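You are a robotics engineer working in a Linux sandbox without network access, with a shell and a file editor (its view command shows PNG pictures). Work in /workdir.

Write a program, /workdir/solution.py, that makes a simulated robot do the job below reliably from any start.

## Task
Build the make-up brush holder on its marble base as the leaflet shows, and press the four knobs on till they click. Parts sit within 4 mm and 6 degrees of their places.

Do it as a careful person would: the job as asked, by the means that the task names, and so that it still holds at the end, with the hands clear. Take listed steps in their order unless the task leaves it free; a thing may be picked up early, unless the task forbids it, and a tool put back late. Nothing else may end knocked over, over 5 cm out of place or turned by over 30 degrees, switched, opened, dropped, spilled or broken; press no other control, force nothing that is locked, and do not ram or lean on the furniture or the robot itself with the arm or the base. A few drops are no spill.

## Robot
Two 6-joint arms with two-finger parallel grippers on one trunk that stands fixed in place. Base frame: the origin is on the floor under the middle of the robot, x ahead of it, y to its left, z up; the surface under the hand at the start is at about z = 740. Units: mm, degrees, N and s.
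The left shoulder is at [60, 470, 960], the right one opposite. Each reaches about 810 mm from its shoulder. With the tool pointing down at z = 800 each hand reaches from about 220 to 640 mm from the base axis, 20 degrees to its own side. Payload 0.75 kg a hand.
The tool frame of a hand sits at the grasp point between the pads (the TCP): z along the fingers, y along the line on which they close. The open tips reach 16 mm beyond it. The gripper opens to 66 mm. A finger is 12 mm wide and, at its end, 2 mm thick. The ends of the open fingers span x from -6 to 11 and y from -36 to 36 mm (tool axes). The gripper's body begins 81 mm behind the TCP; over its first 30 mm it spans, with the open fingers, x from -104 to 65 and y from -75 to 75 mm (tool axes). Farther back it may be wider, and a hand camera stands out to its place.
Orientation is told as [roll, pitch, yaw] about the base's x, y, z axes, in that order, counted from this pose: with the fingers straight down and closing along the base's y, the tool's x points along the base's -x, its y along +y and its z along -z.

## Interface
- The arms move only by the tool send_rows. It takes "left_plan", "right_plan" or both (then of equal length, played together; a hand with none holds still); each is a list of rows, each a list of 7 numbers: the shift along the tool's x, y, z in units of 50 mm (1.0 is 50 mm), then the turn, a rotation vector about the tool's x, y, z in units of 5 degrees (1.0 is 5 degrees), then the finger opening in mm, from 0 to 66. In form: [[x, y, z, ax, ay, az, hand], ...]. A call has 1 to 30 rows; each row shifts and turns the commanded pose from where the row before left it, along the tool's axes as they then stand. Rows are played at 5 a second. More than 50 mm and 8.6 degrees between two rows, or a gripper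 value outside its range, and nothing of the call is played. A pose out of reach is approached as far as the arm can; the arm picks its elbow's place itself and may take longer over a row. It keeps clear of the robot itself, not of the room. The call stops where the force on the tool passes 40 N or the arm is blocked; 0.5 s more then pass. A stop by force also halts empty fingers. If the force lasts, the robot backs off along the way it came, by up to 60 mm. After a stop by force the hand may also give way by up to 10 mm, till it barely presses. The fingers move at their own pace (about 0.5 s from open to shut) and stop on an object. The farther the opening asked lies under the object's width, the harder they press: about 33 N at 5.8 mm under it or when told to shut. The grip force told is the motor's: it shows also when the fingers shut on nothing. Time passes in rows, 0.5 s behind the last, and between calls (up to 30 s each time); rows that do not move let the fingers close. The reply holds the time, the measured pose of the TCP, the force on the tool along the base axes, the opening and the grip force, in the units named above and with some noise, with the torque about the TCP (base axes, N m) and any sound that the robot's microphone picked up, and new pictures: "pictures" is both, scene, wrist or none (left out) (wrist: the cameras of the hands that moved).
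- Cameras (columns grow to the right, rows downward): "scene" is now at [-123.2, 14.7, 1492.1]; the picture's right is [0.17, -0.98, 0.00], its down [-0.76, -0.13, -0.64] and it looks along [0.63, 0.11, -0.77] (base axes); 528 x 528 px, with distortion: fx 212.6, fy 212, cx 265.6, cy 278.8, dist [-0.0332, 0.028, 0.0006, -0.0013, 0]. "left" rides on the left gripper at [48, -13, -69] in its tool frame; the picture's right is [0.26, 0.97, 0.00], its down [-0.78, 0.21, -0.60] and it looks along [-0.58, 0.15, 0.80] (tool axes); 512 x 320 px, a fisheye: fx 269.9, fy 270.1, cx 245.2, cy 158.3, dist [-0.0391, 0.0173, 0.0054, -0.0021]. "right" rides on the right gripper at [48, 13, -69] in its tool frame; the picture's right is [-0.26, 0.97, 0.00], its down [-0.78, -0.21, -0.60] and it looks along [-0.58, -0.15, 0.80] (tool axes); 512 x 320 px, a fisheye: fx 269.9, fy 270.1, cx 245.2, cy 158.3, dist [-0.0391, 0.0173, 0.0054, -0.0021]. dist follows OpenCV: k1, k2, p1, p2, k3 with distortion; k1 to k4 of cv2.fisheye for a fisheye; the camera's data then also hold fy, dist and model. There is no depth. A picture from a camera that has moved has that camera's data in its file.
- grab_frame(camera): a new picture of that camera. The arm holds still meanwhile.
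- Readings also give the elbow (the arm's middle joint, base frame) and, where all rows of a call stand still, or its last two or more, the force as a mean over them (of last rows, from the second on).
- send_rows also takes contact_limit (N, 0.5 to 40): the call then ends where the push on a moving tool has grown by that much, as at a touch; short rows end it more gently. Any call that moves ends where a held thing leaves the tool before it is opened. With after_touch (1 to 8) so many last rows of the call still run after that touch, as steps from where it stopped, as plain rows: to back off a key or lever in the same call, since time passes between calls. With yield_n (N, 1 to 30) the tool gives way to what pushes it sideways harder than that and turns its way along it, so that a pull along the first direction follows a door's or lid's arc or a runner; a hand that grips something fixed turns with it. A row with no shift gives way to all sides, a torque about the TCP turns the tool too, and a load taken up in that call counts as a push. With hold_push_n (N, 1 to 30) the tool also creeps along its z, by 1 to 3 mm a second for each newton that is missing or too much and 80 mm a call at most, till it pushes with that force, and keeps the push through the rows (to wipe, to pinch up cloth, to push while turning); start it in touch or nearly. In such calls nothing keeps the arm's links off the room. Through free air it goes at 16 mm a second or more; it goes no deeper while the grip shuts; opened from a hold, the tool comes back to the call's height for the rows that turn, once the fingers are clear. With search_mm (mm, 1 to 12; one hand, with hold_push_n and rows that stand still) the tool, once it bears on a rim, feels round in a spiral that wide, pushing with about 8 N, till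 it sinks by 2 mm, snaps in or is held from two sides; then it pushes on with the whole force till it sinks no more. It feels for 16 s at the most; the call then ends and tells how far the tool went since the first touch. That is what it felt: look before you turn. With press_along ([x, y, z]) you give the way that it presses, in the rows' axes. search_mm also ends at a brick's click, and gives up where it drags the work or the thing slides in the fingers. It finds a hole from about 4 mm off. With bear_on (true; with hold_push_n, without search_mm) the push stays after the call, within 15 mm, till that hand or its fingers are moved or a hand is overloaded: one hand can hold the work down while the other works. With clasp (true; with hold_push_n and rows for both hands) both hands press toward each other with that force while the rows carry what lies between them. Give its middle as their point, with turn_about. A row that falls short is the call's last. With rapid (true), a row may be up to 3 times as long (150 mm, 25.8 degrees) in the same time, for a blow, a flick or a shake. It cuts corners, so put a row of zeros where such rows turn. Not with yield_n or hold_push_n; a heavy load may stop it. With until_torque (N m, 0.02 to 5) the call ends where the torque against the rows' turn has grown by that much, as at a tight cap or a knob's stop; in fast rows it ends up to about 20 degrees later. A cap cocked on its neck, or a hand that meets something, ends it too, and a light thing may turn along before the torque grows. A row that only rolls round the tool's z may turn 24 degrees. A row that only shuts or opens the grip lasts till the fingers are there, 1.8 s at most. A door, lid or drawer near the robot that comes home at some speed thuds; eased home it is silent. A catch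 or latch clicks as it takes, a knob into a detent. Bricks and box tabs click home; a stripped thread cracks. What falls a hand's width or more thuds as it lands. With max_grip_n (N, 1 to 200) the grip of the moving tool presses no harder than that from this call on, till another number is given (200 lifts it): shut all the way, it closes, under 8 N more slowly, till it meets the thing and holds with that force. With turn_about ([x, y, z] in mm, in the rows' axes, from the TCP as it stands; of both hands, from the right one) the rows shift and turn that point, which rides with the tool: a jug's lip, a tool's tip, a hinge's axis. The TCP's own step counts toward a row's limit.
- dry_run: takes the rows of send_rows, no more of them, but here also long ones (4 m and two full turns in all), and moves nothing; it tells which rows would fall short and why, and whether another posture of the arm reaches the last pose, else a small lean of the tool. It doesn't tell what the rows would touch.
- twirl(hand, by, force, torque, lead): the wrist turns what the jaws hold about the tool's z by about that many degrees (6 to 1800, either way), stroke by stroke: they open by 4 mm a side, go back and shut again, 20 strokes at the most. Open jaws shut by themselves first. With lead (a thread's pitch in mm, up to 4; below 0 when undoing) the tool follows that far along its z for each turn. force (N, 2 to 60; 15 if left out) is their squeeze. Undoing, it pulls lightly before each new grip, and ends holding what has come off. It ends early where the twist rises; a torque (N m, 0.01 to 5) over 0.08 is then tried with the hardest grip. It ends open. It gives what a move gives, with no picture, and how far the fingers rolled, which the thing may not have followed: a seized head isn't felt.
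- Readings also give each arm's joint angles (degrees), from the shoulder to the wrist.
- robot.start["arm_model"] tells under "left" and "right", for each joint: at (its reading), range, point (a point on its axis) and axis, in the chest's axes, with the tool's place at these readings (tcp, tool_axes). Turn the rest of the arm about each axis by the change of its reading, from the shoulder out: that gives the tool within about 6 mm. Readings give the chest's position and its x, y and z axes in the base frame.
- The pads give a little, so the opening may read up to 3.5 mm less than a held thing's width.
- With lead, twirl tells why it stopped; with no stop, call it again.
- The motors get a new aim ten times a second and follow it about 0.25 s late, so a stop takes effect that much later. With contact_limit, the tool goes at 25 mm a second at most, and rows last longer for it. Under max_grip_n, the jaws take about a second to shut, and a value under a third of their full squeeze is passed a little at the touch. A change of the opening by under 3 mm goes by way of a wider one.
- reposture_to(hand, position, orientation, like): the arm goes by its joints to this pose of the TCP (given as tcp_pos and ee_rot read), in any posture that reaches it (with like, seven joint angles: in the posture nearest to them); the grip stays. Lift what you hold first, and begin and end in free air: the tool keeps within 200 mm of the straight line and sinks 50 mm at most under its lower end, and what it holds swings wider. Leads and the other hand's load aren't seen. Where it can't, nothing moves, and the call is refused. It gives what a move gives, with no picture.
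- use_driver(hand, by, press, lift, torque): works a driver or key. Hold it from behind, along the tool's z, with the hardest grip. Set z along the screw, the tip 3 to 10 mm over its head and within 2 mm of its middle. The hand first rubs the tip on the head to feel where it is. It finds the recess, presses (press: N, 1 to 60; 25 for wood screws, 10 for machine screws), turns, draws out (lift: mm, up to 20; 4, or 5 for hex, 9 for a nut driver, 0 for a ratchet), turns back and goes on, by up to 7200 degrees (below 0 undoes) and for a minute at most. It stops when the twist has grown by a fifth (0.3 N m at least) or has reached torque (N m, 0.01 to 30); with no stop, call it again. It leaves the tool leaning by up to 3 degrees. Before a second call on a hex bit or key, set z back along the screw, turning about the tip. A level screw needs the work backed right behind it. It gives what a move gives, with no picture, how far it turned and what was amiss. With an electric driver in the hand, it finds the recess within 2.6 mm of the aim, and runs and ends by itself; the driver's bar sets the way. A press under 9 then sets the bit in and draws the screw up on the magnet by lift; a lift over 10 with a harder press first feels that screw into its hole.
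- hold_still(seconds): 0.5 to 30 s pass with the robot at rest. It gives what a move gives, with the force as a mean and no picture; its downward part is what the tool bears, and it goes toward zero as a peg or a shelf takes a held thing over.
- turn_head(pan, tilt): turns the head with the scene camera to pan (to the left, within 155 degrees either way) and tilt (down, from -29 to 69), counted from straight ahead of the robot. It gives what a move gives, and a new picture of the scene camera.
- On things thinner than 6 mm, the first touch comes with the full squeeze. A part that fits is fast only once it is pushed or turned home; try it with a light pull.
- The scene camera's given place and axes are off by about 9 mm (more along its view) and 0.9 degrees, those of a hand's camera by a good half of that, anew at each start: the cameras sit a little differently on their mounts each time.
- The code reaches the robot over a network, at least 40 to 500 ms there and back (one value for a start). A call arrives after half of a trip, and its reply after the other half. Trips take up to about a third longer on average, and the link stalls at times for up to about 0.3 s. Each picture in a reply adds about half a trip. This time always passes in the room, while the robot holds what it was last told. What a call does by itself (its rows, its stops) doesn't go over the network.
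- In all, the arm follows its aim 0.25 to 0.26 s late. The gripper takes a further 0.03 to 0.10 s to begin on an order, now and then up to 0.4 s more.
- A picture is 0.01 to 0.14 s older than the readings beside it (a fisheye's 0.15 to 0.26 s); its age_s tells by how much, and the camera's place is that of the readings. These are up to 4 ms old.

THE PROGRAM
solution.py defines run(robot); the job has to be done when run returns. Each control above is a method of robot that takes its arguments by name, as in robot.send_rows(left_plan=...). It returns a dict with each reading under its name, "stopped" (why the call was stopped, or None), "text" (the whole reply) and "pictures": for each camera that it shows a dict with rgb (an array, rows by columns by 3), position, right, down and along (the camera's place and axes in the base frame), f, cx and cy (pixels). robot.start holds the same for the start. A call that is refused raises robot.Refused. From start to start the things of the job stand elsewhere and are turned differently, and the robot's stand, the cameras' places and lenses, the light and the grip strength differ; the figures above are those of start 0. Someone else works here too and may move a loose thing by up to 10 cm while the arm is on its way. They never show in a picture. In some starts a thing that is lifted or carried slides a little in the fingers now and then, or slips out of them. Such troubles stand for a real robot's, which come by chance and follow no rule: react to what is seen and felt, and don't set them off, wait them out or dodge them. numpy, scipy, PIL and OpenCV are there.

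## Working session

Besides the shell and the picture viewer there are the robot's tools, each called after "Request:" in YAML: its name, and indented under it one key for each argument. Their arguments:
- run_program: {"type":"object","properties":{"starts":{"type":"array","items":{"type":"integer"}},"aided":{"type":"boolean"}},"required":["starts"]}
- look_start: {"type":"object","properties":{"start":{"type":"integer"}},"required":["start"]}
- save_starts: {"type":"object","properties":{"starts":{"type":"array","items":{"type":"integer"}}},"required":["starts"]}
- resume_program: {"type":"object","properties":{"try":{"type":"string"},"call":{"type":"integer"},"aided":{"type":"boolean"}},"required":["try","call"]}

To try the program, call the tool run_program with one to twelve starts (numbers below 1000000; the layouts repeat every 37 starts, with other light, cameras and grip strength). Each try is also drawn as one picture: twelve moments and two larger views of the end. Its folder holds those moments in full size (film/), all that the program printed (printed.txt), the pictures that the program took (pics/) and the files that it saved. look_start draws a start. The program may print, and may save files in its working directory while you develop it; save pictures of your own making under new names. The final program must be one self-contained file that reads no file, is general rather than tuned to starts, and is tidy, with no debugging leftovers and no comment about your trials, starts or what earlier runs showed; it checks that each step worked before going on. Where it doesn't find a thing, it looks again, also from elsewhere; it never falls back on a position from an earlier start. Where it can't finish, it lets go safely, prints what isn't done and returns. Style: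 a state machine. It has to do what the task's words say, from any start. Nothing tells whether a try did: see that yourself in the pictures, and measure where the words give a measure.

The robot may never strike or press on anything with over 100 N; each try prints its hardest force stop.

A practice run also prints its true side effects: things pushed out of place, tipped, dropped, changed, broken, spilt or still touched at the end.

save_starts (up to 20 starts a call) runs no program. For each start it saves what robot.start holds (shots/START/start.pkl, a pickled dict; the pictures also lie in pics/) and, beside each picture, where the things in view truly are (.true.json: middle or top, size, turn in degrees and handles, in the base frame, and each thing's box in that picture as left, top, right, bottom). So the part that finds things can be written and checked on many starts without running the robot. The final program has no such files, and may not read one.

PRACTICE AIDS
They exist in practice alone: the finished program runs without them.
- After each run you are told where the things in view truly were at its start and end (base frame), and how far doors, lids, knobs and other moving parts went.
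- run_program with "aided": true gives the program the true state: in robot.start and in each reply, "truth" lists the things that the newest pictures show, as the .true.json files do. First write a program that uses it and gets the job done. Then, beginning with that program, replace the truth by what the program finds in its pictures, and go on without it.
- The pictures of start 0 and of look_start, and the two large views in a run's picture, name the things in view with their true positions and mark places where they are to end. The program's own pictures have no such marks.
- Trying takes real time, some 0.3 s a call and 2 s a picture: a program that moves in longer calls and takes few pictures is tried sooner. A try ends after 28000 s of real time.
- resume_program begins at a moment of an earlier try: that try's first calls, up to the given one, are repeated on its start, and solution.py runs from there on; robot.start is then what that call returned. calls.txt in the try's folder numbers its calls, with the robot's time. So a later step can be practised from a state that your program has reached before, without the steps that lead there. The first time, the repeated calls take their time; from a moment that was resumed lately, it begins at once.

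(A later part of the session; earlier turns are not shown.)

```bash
    return np.linalg.norm(points[:, None] - start - t[..., None] * way, axis=-1)


def plan_slide(rig, base, goal):
    """The hand and the grasp, on a free socket's wall, with which the base can be slid to the goal."""
    things, options = rig.obstacles(base), []
    path = [base.pose(), *between(base.pose(), goal, 50, 15)]
    for hand, (cost, grasp) in itertools.product(rig.hands, BASE.grasps):
        spare = min(15, *(ease(hand, T @ grasp) for T in path))
        trailing = norm((path[0] @ grasp)[:2, 3] - goal[:2, 3]) - norm(path[0][:2, 3] - goal[:2, 3])
        if spare > 1:
            options.append((cost - spare + 0.15 * trailing, len(options), hand, grasp))
    for _, _, hand, grasp in sorted(options)[:20]:
        if min(room(hand, backed(T @ grasp, back), 18, things) for T in path for back in (0, 40)) > 4:
            return hand, grasp
    return None


def base_goals(rig, base, table, knobs):
    """Poses to which the base can be slid, better than its own and best first, with the knobs in the way."""
    here = np.r_[base.place()[:2], yaw_of(base.pose())]
    places = np.array(list(itertools.product(range(250, 560, 10), range(-30, 230, 10), here[2] + np.arange(-28, 29, 7))))
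    spots = np.reshape([knob.place()[:2] for knob in knobs], (-1, 2))
    in_way = off_path(spots, here[:2], places[:, :2]) < 105
    cost = (strain(rig, places) ** 2 + np.linalg.norm(places[:, :2] - here[:2], axis=1) / 300
            + abs(places[:, 2] - here[2]) / 100 + 0.5 * in_way.sum(0))
    cost[inset_in(table, places[:, :2]) < 72] = np.inf
    fixtures = [thing for thing in rig.obstacles() if not isinstance(thing, Part)]
    rim = square(BASE_HALF, -12, np.linspace(-60, 45, 8))
    needed = min(10.0, clearance(apply(base.pose(), rim), fixtures) - 1)
    for k in np.argsort(cost)[:(cost < strain(rig, here[None])[0] ** 2 - 0.3).sum()]:
        goal = frame((*places[k, :2], base.place()[2]), yaw=places[k, 2])
        if all(clearance(apply(T, rim), fixtures, 12) >= needed for T in between(base.pose(), goal, 20, 7)[::-1]):
            yield goal, [knob for knob, near in zip(knobs, in_way[:, k]) if near]


# ---------------------------------------------------------------- the job

ORDER = [WHITE, TEAL] + [POST] * 4 + [PANE] * 4 + [FRAME] + [KNOB] * 4
SURVEY = [("left", 280, 330, 0), ("left", 280, 110, 0), ("right", 280, -330, 0), ("right", 280, -110, 0),
          ("right", 390, -220, 0), ("right", 390, -430, 0), ("right", 330, -60, 30), ("left", 390, 220, 0),
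          ("left", 330, 60, -30), ("left", 390, 430, 0), ("right", 250, -220, -40), ("right", 420, -130, 50)]


class Build:
    """The job as a state machine: each state is a method that returns the next state."""

    MOST_ATTEMPTS, MOST_SETBACKS = 14, 7

    def __init__(self, robot):
        self.rig = rig = Rig(robot)
        self.base, self.leaflet = Part(rig, BASE), rig.add("leaflet", leaflet_shape())
        self.rack, self.board = rig.add("rack", RACK), rig.add("board", BOARD)
        self.parts = [Part(rig, kind) for kind in ORDER]
        for slot, plate in enumerate(self.of(TEAL) + self.of(WHITE) + self.of(PANE)):
            plate.stow(self.rack, frame((0, 40 * slot, 13)), [1.2, 0.7, 0.3, 1.5, 0.1, 0.5])
        for y, post in zip((84, 28, -28, -84), self.of(POST)):
            post.stow(self.board, frame((0, y, 12)), [0.4, 0.4, 0.3, 0.3, 0.3, 1.0])
        self.of(FRAME)[0].stow(self.board, frame((-100, 55, 21)), [1.0, 1.0, 0.3, 0.1, 0.1, 1.0])
        self.table, self.leaflet_score = np.zeros((0, 2)), 0.5
        self.part = self.hand = self.fitter = self.trouble = None
        self.slides = self.setbacks = 0

    def run(self):
        state = self.wake
        while state:
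            try:
                state = state()
            except (Trouble, self.rig.robot.Refused) as trouble:
                self.trouble, self.setbacks = trouble, self.setbacks + 1
                if state == self.finish:
                    state = self.report
                elif state == self.give_up:
                    state = self.finish
                else:
                    state = self.recover if self.setbacks <= self.MOST_SETBACKS else self.give_up

    # What is known

    def of(self, kind):
        return [part for part in self.parts if part.kind is kind]

    def built(self, kind):
        return [part for part in self.of(kind) if part.seat is not None]

    def loose(self, kind):
        return [part for part in self.of(kind) if part.seat is None and part.found()]

    def due(self):
        """The sort of part that the leaflet asks for next."""
        return next((part.kind for part in self.parts if part.seat is None), None)

    def members(self, holder):
        return [part for part in self.parts if part.parent is holder and part.placed]

    def vacancy(self, kind, hand):
        """The next seat for a part (as poses in the base's frame), its mates and the points to watch."""
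        posts = self.built(POST)
        if kind is WHITE:
            return [frame(-GROOVE_DEPTH * UP, yaw=yaw) for yaw in QUARTERS], [], [(-37, 0, 6), (37, 0, 6), (0, 0, 40)]
        if kind is TEAL:
            white, = self.built(WHITE)
            return [white.seat @ frame(yaw=yaw) for yaw in (90, 270)], [white], [(0, 0, z) for z in (6, 40, 80)]
        if kind is FRAME:
            return [frame(POST_TOP * UP, yaw=yaw) for yaw in QUARTERS], posts, square(PITCH, 18, (PITCH,))
        free = [place for place in square(PITCH, 0, (0 if kind is PANE else PITCH,))
                if all(norm(part.seat[:2, 3] - place[:2]) > 9 for part in self.built(kind))]
        place = max(free, key=lambda place: norm(apply(self.base.pose(), place) - hand.chain.shoulder))
        if kind is POST:
            return [frame(place - SOCKET_DEPTH * UP, yaw=yaw) for yaw in QUARTERS], [], [(0, 0, 13), (0, 0, 32)]
        if kind is PANE:
            mates = [post for post in posts if norm(post.seat[:2, 3] - place[:2]) < 50]
            return [frame(place, yaw=bearing(place) + yaw) for yaw in (90, 270)], mates, [(-38, 0, 85), (38, 0, 85)]
        top = place + (POST_TOP + FRAME_HEIGHT + 1) * UP
        return [frame(top, yaw=yaw) for yaw in range(0, 360, 20)], self.built(FRAME), [(0, 0, 8), (0, 0, 25)]

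    # Looking round

    def take_in(self, hand):
        """Notes all that the hand's camera shows of the table and of the things not yet found."""
        if not hand.calibrated:
            self.rig.calibrate(hand)
        view, = self.rig.look(hand)
        colours = Colours(view, self.rig.woods)
        for holder in (self.base, self.board, self.rack):
            edged = [body for body in (holder, *self.members(holder)) if len(body.shape.rows)]
            if edged and holder.placed:
                view.fit(edged, need=0.45, least=12)
            elif edged:
                locate(colours, holder, self.members(holder), BASE_HEIGHT * (holder is self.base))
        dots = self.leaflet.shape.dots + (0, 0, TABLE_Z, 0, 0)
        for place in colours.spot(dots, lambda places: abs(places[:, 2]) < 50, self.leaflet_score)[:1]:
            self.leaflet.put(None, frame((*place[:2], TABLE_Z), yaw=place[2]), np.zeros(6))
            self.leaflet_score = colours.score(dots, place[None])[0]
        bare = np.r_[self.table, colours.table()].astype(np.float32)
        self.table = cv2.convexHull(bare)[:, 0].astype(float) if len(bare) else self.table
        self.note_knobs(colours)

    def note_knobs(self, colours):
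        taken = [knob for knob in self.of(KNOB) if knob.parent is not None]
        for xy in colours.knobs(KNOB.shape):
            on_board = self.board.placed and clearance(np.array([(*xy, TABLE_Z + 4)]), [self.board]) < 0
            place = np.array([*xy, TABLE_Z + 9 * on_board])
            others = [thing for thing in self.rig.obstacles() if thing not in self.of(KNOB) or thing in taken]
            free = [knob for knob in self.of(KNOB) if knob not in taken]
            apart = [norm(knob.place() - place) if knob.placed else 32 for knob in free]
            if free and min(apart) <= 32 and not blocked(colours.view.camera.place(), place[None] + 14 * UP, others)[0]:
                taken.append(free[int(np.argmin(apart))])
                taken[-1].put(None, frame(place), [3, 3, 0.5, 0, 0, 0])

    def missing(self):
        """What has to be found before the job can go on."""
        wanted = [self.base] + [part for part in self.parts if part.seat is None and part.kind is not KNOB]
        return [part for part in wanted if not part.found()] or (self.due() is KNOB and not self.loose(KNOB))

    def refind(self, thing):
        """Looks down on the place of a thing that may have been moved."""
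        place, yaw = thing.place(), yaw_of(thing.pose())
        hand = min((hand for hand in self.rig.hands if not hand.load), key=lambda hand: norm(hand.chain.shoulder - place))
        members = self.members(thing)
        middle = np.mean([body.place() for body in members or [thing]], 0)
        go_look(hand, middle + 20 * UP, 300, 58)
        view, = self.rig.look(hand)
        colours = Colours(view, self.rig.woods)
        if thing in self.of(KNOB):
            thing.placed = False
            self.note_knobs(colours)
        else:
            def near(places):
                return (np.linalg.norm(places[:, :2] - place[:2], axis=1) < 170) & (abs(wrap(places[:, 2] - yaw)) < 44)

            thing.placed = bool(locate(colours, thing, members, BASE_HEIGHT * (thing is self.base), near))
            if thing is self.base:
                self.note_knobs(colours)

    # The states

    def wake(self):
        for hand in self.rig.hands:
            hand.jump(rest_pose(hand))
        return self.survey

    def survey(self):
        """Looks over the table, and from further places while something is missing."""
        for number, (side, x, y, heading) in enumerate(SURVEY):
            if not self.missing() and (number > 3 or self.part):
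                return self.place_base
            hand = getattr(self.rig, side)
            hand.opening = 66.0
            travel(hand, frame((x, y, TABLE_Z + 280), hand_axes(heading)))
            self.take_in(hand)
        if self.missing():
            raise Trouble("a part was not found")
        return self.place_base

    def place_base(self):
        """Slides the base to where both arms reach all of it, unless it stands well enough."""
        rig, base = self.rig, self.base
        if strain(rig, np.array([[*base.place()[:2], yaw_of(base.pose())]]))[0] < 0.9 or self.slides > 5:
            return self.fetch
        for goal, knobs in itertools.islice(base_goals(rig, base, self.table, self.loose(KNOB)), 25):
            plan = plan_slide(rig, base, goal)
            if plan:
                self.slides += 1
                if knobs:
                    self.move_knob(knobs[0], goal)
                else:
                    self.slide_base(*plan, goal)
                return self.survey
        return self.fetch

    def slide_base(self, hand, grasp, goal):
        base = self.part = self.base
        self.hand = hand
        reach_for(hand, base, grasp, 18.0, 15)
        close_on(hand, base)
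        base.join(hand.tool)
        hand.glide(goal @ inverse(base.local), step=7, free=False)
        self.leave_base()
        self.refind(base)

    def leave_base(self):
        T = self.base.pose()
        self.base.put(None, frame((*T[:2, 3], TABLE_Z + BASE_HEIGHT), yaw=yaw_of(T)), [5, 5, 0.4, 0.15, 0.15, 6])
        let_go(self.hand)

    def move_knob(self, knob, goal):
        """Stands a knob on a free spot, off the base's way to the goal and in reach of both hands if it can."""
        rig = self.rig
        spots = TABLE_CELLS[::2, ::2].reshape(-1, 3)
        spots = spots[(inset_in(self.table, spots[:, :2]) > 30)
                      & (off_path(spots[:, :2], self.base.place()[:2], goal[None, :2, 3])[:, 0] > 145)]
        left, right = (np.linalg.norm(spots - hand.chain.shoulder, axis=1) for hand in rig.hands)
        spots = spots[np.argsort(np.maximum(left - 620, 0) + 3 * np.maximum(right - 620, 0))]
        for spot in itertools.islice((s for s in spots if clearance(s[None] + 5 * UP, rig.obstacles(knob), 60) > 45), 0, 60, 4):
            seats = [frame(spot, yaw=yaw) for yaw in range(0, 360, 40)]
            hand = max(rig.hands, key=lambda hand: plan_move(hand, knob, seats)[0])
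            _, grasp, index = plan_move(hand, knob, seats)
            if grasp is not None:
                self.part, self.hand, self.fitter = knob, hand, None
                pick(hand, knob, grasp)
                return set_down(hand, seats[index])
        raise Trouble("no free spot for a knob")

    def fetch(self):
        """Picks up the part that is due, with the hand and the grasp that suit its seat best."""
        kind = self.due()
        if kind is None:
            return self.inspect
        options = []
        for part in sorted(self.loose(kind), key=lambda part: part.parent is not self.base):
            for hand in self.rig.hands:
                seats, mates, sights = self.vacancy(kind, hand)
                score, grasp, index = plan_move(hand, part, [self.base.pose() @ seat for seat in seats])
                if grasp is not None:
                    options.append((score, part, hand, grasp, seats[index], mates, sights))
            if options and kind is not KNOB:
                break
        if not options and kind is KNOB:
            self.setbacks += 1
            self.move_knob(self.loose(KNOB)[0], self.base.pose())
            return self.fetch if self.setbacks <= self.MOST_SETBACKS else self.give_up
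        if not options:
            raise Trouble(f"the {kind.name} or its seat is out of reach")
        _, self.part, self.hand, grasp, *target = max(options, key=lambda option: option[0])
        self.fitter = None
        pick(self.hand, self.part, grasp)
        self.fitter = Fitter(self.hand, self.base, *target)
        self.rig.sounds = ""
        self.fitter.watch()
        return self.carry

    def carry(self):
        f = self.fitter
        if not f.engaged():
            travel(f.hand, f.tool(raised(f.kind.entry + 12)))
        f.look(slide=2.0)
        return self.seat

    def seat(self):
        """Makes one attempt to seat the part, and looks at what came of it."""
        f = self.fitter
        if f.attempts >= self.MOST_ATTEMPTS:
            self.trouble = f"the {f.kind.name} would not go in"
            return self.give_up
        f.attempts += 1
        ROUTINES[f.kind](f, f.attempts - 1)
        f.look(slide=0.8)
        return self.release if (clicked(self.rig) if f.kind is KNOB else f.seated()) else self.seat

    def release(self):
        f = self.fitter
        f.part.seat = f.seat
        f.part.put(self.base, f.seat, SEAT_DOUBTS.get(f.kind, LEAN_DOUBTS)[-1])
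        let_go(f.hand)
        return self.check

    def check(self):
        """Sees that the part has stayed in its seat."""
        f = self.fitter
        f.hand.grip(66.0, 2)
        views = self.rig.look(f.watcher, f.hand)
        if not confirm(views, self.base, BASE_DOUBTS):
            raise Trouble("the base is not where it was")
        if confirm_seated(views, f.part) is False:
            raise Trouble(f"the {f.part.name} does not show in its seat")
        if f.kind is TEAL:
            confirm_seated(views, f.mates[0])
        self.setbacks, self.fitter = 0, None
        return self.survey

    def recover(self):
        """After a setback: keeps what is still held, and finds the things concerned again."""
        hand, part, f = self.hand, self.part, self.fitter
        if hand and hand.load is self.base:
            self.leave_base()
        elif hand and hand.load and hand.holds(part.kind):
            if f is None:
                set_down(hand, frame((*part.place()[:2], TABLE_Z))) if part.home is None else self.put_back()
                return self.survey
            if "base" in str(self.trouble):
                self.refind(self.base)
                self.base.placed = True
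            f.watch(shun=f.watcher.camera.place())
            return self.carry
        elif hand and hand.load:
            part.put(*part.home) if part.home else part.put(None, frame((*part.place()[:2], TABLE_Z)), np.zeros(6))
            let_go(hand)
        for hand in self.rig.hands:
            if room(hand, hand.pose(), hand.width, self.rig.obstacles()) < 15:
                let_go(hand)
        if part and part.placed:
            self.refind(part.parent or part)
        self.fitter = None
        return self.survey

    def put_back(self):
        holder, local, _ = self.part.home
        set_down(self.hand, holder.pose() @ local)
        self.part.put(*self.part.home)

    def inspect(self):
        return self.finish

    def give_up(self):
        """Puts a part that is still held back where it came from."""
        hand, f = self.hand, self.fitter
        if hand and hand.load is self.base:
            self.leave_base()
        elif hand and hand.load:
            if f and f.engaged():
                f.lift(f.kind.entry + 12)
            self.put_back() if self.part.home else set_down(hand, shifted(self.base.pose(), (-100, 0, -BASE_HEIGHT)))
        return self.finish

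    def finish(self):
        for hand in self.rig.hands:
            hand.opening = 66.0 if hand.load is None else hand.opening
            rest(hand)
        return self.report

    def report(self):
        left = [part.name for part in self.parts if part.seat is None]
        print(f"Not done ({self.trouble}): " + ", ".join(left) if left else "The holder is built.")


def run(robot):
    Build(robot).run()
E
cat > tmp/dbg.py <<'E'
import pickle,time,sys,types,io,os,traceback
np.set_printoptions(precision=1,suppress=True,linewidth=200)
LOG=[];ROBOT=[None];CALL0=[0];DRY=[0];NV=[0]
_F=open('log.txt','w')
def note(*a):print(*a,file=_F,flush=True)
def ncall():return CALL0[0]+len(LOG)+DRY[0]
def now():return '[%d %.0fs]'%(ncall(),LOG[-1]['reply']['t'] if LOG else 0)
_call=Rig.call
def _logged(self,name,**a):
    r=_call(self,name,**a)
    LOG.append(dict(n=ncall()+1,name=name,args=a,reply={k:v for k,v in r.items() if k!='pictures'},aim={h.side:h.aim for h in self.hands},pose={h.side:h.pose() for h in self.hands}))
    if r.get('heard') or r['stopped']:note(now(),'HEARD',r.get('heard'),'STOP',r['stopped'])
    for h in self.hands:
        if h.load and r[h.side+'_gripper_force']<12:note(now(),'WEAK',h.load.name,r[h.side+'_gripper_force'],h.width,h.pose()[:3,3])
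    return r
Rig.call=_logged
class _P(pickle.Pickler):
    def persistent_id(self,o):
        if o is ROBOT[0]:return 'robot'
        if isinstance(o,type) and o.__module__==__name__:return 'c:'+o.__name__
        if isinstance(o,Kind):return 'c:'+[k for k in('BASE','WHITE','TEAL','POST','PANE','FRAME','KNOB') if globals()[k] is o][0]
        if isinstance(o,BaseException):return 's:'+str(o)
class _U(pickle.Unpickler):
    def persistent_load(self,i):return ROBOT[0] if i=='robot' else i[2:] if i[0]=='s' else globals()[i[2:]]
def checkpoint(obj,name):
    _P(open('ck_%04d.pkl'%ncall(),'wb')).dump((obj,name,ncall(),NV[0]))
def restore(path):
    obj,name,CALL0[0],NV[0]=_U(open(path,'rb')).load();return obj,name
_can=Hand.can_play
def _cp(self,a):
    DRY[0]+=1;ok=_can(self,a)
    if not ok:note('  dry run refused',self.side,self.chain.forward(a[-1])[:3,3])
    return ok
Hand.can_play=_cp
def variant(tag):
    os.makedirs('/tmp/var',exist_ok=True)
    for k in range(99):
        try:os.mkdir('/tmp/var/%s_%d'%(tag,k));return k
        except FileExistsError:pass
def draw(view,s=2):
    im=cv2.resize(view.pic['rgb'][...,::-1].copy(),None,fx=s,fy=s,interpolation=cv2.INTER_CUBIC)
    if view.fitted:
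        uv,n,c,share,sl=view.edges(view.fitted)
        for p,sh in zip(uv,share):cv2.circle(im,tuple(int(v) for v in ((p+.5)*s-.5)*16),10,(0,255,0) if sh>0.04 else (255,128,0),-1,cv2.LINE_AA,4)
    cv2.imwrite('v%03d.jpg'%view.nv,im[::-1,::-1])
_look=Rig.look
def _llook(self,*hands):
    vs=_look(self,*hands)
    for v,h in zip(vs,hands):v.nv=NV[0];NV[0]+=1;v.who=h.side[0];v.fitted=[];draw(v)
    return vs
Rig.look=_llook
FITS=[];SEEN=[]
_fit=View.fit
def _lfit(self,bodies,*a,**k):
    ok=_fit(self,bodies,*a,**k)
    if bodies[0].name=='tool':note('calib',ok,'%.2f'%self.support);return ok
    self.fitted+=[b for b in bodies if b not in self.fitted]
    FITS.append('%s%s%.2f/%d'%(self.who,':' if ok else '!',self.support,self.exposed));return ok
View.fit=_lfit
_confirm=confirm
def confirm(views,body,*a,**k):
    FITS.clear();r=_confirm(views,body,*a,**k)
    SEEN.append('%s %s %s;'%(body.name.split()[0][:5],{True:'',False:'ABSENT',None:'hid'}[r],' '.join(FITS)));SEEN[0]=SEEN[0] if SEEN[0][0]=='v' else 'v%d '%views[0].nv+SEEN[0]
    for v in views:draw(v)
    return r
def flush():
    if SEEN:note('      ',*SEEN);SEEN.clear()
_locate=locate
def locate(c,body,*a,**k):
    FITS.clear();r=_locate(c,body,*a,**k);draw(c.view);flush();note('   locate v%d'%c.view.nv,body.name,r,*FITS,*((body.place(),round(yaw_of(body.pose()))) if r else ()));return r
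def foff(f,p=(0,0,0)):return np.r_[apply(f.pose(),p)-p,turn_of(f.pose()[:3,:3])].round(1)
def logged(cls,name,after):
    old=getattr(cls,name)
    def new(self,*a,**k):
        r=old(self,*a,**k);flush();note(now(),name,*after(self,r,a));return r
    setattr(cls,name,new)
def spread(b,o):
    A=adjoint(inverse(b.pose()))@(b.slope()-o.slope());return np.sqrt(np.maximum(np.diag(A@b.belief.cov@A.T),0))
for _n in('look','hover','press','trace'):logged(Fitter,_n,lambda f,r,a,n=_n:(foff(f),)+((spread(f.part,f.base)[:3],*[twist_of(inverse(m.seat)@m.local) for m in f.mates[:2]]) if n=='look' else ()))
logged(Build,'note_knobs',lambda b,r,a:[k.place()[:2].round() for k in b.loose(KNOB)])
logged(Build,'slide_base',lambda b,r,a:(a[0].side,'goal',a[2][:2,3],round(yaw_of(a[2]))))
logged(Build,'move_knob',lambda b,r,a:(a[0].place(),))
_pick=pick
def pick(hand,part,g):
    note(now(),'pick',part.name,hand.side,part.place(),'tilt',round(lean_of(g@frame(R=DOWN))));_pick(hand,part,g);flush()
def wrap_state(name):
    old=getattr(Build,name)
    def new(self):
        flush();note(now(),'==',name,*([self.fitter.kind.name,self.fitter.attempts] if name in('seat','release') else []))
        if name in('fetch','carry','recover','place_base'):checkpoint(self,name)
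        try:r=old(self)
        except Exception as e:flush();note(now(),'TROUBLE',repr(e));raise
        if name=='check':flush();note('   left at',twist_of(inverse(self.part.seat)@self.part.local))
        return r
    setattr(Build,name,new)
for _n in STATES if 'STATES' in globals() else ('wake','survey','place_base','fetch','carry','seat','release','check','recover','inspect','give_up','finish','rescue'):
    if hasattr(Build,_n):wrap_state(_n)
RESUME=None
def run(robot):
    ROBOT[0]=robot
    try:
        if RESUME:
            b,name=restore(RESUME);b.wake=getattr(b,name)
            for h in b.rig.hands:h.read(robot.start)
        else:b=Build(robot)
        b.run()
    except Exception:flush();note(traceback.format_exc()[-900:]);print('CRASH')
    finally:pickle.dump(LOG,open('log.pkl','wb'));note(now(),'END cpu %.0f'%time.process_time())
E
python - <<'E'
import sys;sys.path[:0]=['tmp']
from sub import *
cut('src/c_filter.py',"    def spread(","class Chain","\n")
s=open('/workdir/src/c_filter.py').read().replace("        return A\n\n\n\nclass Chain","        return A\n\n\nclass Chain");open('/workdir/src/c_filter.py','w').write(s)
sub('src/g_fit.py',"wrist = unit(apply(inverse(f.world()), backed(f.hand.pose(), 200)[:3, 3] + f.hand.chain.shoulder - f.hand.pose()[:3, 3])[:2])","wrist = unit(apply(inverse(f.world()), backed(f.hand.pose(), Chain.HAND)[:3, 3])[:2])")
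E
python dev/build.py tmp/dbg.py; cd /tmp && python -c "
import runpy;runpy.run_path('/workdir/solution.py')" && python -m pyflakes /workdir/dev/core.py 2>&1 | head; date
```

```text
python3.13: No module named pyflakes
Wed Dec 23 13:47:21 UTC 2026
```

```bash
cd /workdir && ls -la . src dev tmp runs | head -120 && wc -l src/* solution.py
```

```text
.:
total 132
drwxr-xr-x  9 agent agent  4096 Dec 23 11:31 .
drwxr-xr-x 22 root  root   4096 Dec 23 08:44 ..
drwxr-xr-x  2 agent agent  4096 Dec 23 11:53 dev
drwxr-xr-x  2 agent agent  4096 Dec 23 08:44 pics
drwxr-xr-x 40 agent agent  4096 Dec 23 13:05 runs
drwxr-xr-x 22 agent agent  4096 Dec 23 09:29 shots
-rw-r--r--  1 agent agent 96562 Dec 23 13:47 solution.py
drwxr-xr-x  2 agent agent  4096 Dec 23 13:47 src
drwxr-xr-x  3 agent agent  4096 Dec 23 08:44 start0
drwxr-xr-x  2 agent agent  4096 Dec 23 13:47 tmp

dev:
total 148
drwxr-xr-x 2 agent agent  4096 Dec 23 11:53 .
drwxr-xr-x 9 agent agent  4096 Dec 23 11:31 ..
-rw-r--r-- 1 agent agent   277 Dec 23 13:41 build.py
-rw-r--r-- 1 agent agent 91020 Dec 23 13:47 core.py
-rw-r--r-- 1 agent agent  2260 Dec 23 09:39 ef.py
-rw-r--r-- 1 agent agent  3923 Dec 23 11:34 fing.py
-rw-r--r-- 1 agent agent  1226 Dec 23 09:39 kin.py
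-rw-r--r-- 1 agent agent  1525 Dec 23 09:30 lib0.py
-rw-r--r-- 1 agent agent  4766 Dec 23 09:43 lib1.py
-rw-r--r-- 1 agent agent   678 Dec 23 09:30 mont.py
-rw-r--r-- 1 agent agent  1339 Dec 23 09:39 plot.py
-rw-r--r-- 1 agent agent  1703 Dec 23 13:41 tw.py
-rw-r--r-- 1 agent agent  2059 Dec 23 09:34 v0.py
-rw-r--r-- 1 agent agent   387 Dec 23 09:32 view.py

runs:
total 160
drwxr-xr-x 40 agent agent 4096 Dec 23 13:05 .
drwxr-xr-x  9 agent agent 4096 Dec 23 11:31 ..
drwxr-xr-x  3 agent agent 4096 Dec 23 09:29 002_start1
drwxr-xr-x  4 agent agent 4096 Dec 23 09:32 003_start0
drwxr-xr-x  4 agent agent 4096 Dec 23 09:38 004_start4
drwxr-xr-x  4 agent agent 4096 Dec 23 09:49 005_start4
drwxr-xr-x  4 agent agent 4096 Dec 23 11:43 006_start19
drwxr-xr-x  4 agent agent 4096 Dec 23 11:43 006_start4
drwxr-xr-x  4 agent agent 4096 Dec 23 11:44 006_start8
drwxr-xr-x  4 agent agent 4096 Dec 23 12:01 007_start4
drwxr-xr-x  4 agent agent 4096 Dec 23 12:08 008_start4
drwxr-xr-x  4 agent agent 4096 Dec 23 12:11 009_start4
drwxr-xr-x  4 agent agent 4096 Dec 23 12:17 010_start19
drwxr-xr-x  4 agent agent 4096 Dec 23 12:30 011_start19
drwxr-xr-x  4 agent agent 4096 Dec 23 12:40 012_start19
drwxr-xr-x  4 agent agent 4096 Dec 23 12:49 013_start19
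drwxr-xr-x  4 agent agent 4096 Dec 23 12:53 014_start0
drwxr-xr-x  4 agent agent 4096 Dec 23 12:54 014_start130
drwxr-xr-x  4 agent agent 4096 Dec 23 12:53 014_start167
drwxr-xr-x  4 agent agent 4096 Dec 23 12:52 014_start18
drwxr-xr-x  4 agent agent 4096 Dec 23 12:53 014_start19
drwxr-xr-x  4 agent agent 4096 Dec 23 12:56 014_start204
drwxr-xr-x  4 agent agent 4096 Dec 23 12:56 014_start241
drwxr-xr-x  4 agent agent 4096 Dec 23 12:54 014_start278
drwxr-xr-x  4 agent agent 4096 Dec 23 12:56 014_start315
drwxr-xr-x  4 agent agent 4096 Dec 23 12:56 014_start352
drwxr-xr-x  4 agent agent 4096 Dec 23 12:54 014_start56
drwxr-xr-x  4 agent agent 4096 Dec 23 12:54 014_start93
drwxr-xr-x  4 agent agent 4096 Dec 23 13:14 015_start130
drwxr-xr-x  4 agent agent 4096 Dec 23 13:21 015_start167
drwxr-xr-x  4 agent agent 4096 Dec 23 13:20 015_start19
drwxr-xr-x  4 agent agent 4096 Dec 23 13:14 015_start204
drwxr-xr-x  4 agent agent 4096 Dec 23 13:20 015_start241
drwxr-xr-x  4 agent agent 4096 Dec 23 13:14 015_start278
drwxr-xr-x  4 agent agent 4096 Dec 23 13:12 015_start315
drwxr-xr-x  4 agent agent 4096 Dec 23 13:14 015_start352
drwxr-xr-x  4 agent agent 4096 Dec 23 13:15 015_start389
drwxr-xr-x  4 agent agent 4096 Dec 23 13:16 015_start426
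drwxr-xr-x  4 agent agent 4096 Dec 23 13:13 015_start56
drwxr-xr-x  4 agent agent 4096 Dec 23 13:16 015_start93

src:
total 112
drwxr-xr-x 2 agent agent  4096 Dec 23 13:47 .
drwxr-xr-x 9 agent agent  4096 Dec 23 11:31 ..
-rw-r--r-- 1 agent agent  4186 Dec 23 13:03 a_geom.py
-rw-r--r-- 1 agent agent 11958 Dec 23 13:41 b_shapes.py
-rw-r--r-- 1 agent agent 17123 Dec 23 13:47 c_filter.py
-rw-r--r-- 1 agent agent  6416 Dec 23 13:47 ca_find.py
-rw-r--r-- 1 agent agent  8086 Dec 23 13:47 d_hand.py
-rw-r--r-- 1 agent agent  7777 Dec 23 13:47 e_plan.py
-rw-r--r-- 1 agent agent  5925 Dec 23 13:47 f_parts.py
-rw-r--r-- 1 agent agent 10792 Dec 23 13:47 g_fit.py
-rw-r--r-- 1 agent agent 18757 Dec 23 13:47 h_job.py

tmp:
total 53568
drwxr-xr-x 2 agent agent     4096 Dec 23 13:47 .
drwxr-xr-x 9 agent agent     4096 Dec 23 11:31 ..
-rw-r--r-- 1 agent agent  3134629 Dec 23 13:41 a.png
-rw-r--r-- 1 agent agent  2957991 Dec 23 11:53 b.png
-rw-r--r-- 1 agent agent 39863781 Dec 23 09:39 basefits.pkl
-rw-r--r-- 1 agent agent  3138935 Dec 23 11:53 c.png
-rw-r--r-- 1 agent agent  5602285 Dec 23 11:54 cal.pkl
-rw-r--r-- 1 agent agent     4417 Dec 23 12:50 common.py
-rw-r--r-- 1 agent agent     5540 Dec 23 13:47 dbg.py
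-rw-r--r-- 1 agent agent     1227 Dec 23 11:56 e1.py
-rw-r--r-- 1 agent agent     1323 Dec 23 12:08 e2.py
-rw-r--r-- 1 agent agent     3686 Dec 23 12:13 e3.py
-rw-r--r-- 1 agent agent     6512 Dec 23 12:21 e4.py
-rw-r--r-- 1 agent agent     1615 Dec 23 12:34 e5.py
-rw-r--r-- 1 agent agent     1307 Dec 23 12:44 e6.py
-rw-r--r-- 1 agent agent     4050 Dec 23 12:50 e7.py
-rw-r--r-- 1 agent agent     7207 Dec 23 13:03 e8.py
-rw-r--r-- 1 agent agent     2482 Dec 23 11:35 fing.pkl
-rw-r--r-- 1 agent agent      286 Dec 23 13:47 sub.py
-rw-r--r-- 1 agent agent      838 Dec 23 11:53 t1.py
-rw-r--r-- 1 agent agent      630 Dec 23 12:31 t10.py
-rw-r--r-- 1 agent agent     1295 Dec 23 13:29 t11.py
-rw-r--r-- 1 agent agent      939 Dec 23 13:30 t12.py
-rw-r--r-- 1 agent agent      453 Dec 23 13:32 t13.py
-rw-r--r-- 1 agent agent     2115 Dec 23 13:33 t14.py
-rw-r--r-- 1 agent agent     1935 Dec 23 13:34 t15.py
-rw-r--r-- 1 agent agent     1596 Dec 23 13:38 t16.py
-rw-r--r-- 1 agent agent     2611 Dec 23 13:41 t17.py
-rw-r--r-- 1 agent agent     1328 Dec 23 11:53 t2.py
-rw-r--r-- 1 agent agent      884 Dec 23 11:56 t3.py
-rw-r--r-- 1 agent agent      783 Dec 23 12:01 t4.py
   151 src/a_geom.py
   253 src/b_shapes.py
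   353 src/c_filter.py
   121 src/ca_find.py
   180 src/d_hand.py
   175 src/e_plan.py
   129 src/f_parts.py
   264 src/g_fit.py
   393 src/h_job.py
  2129 solution.py
  4148 total
```

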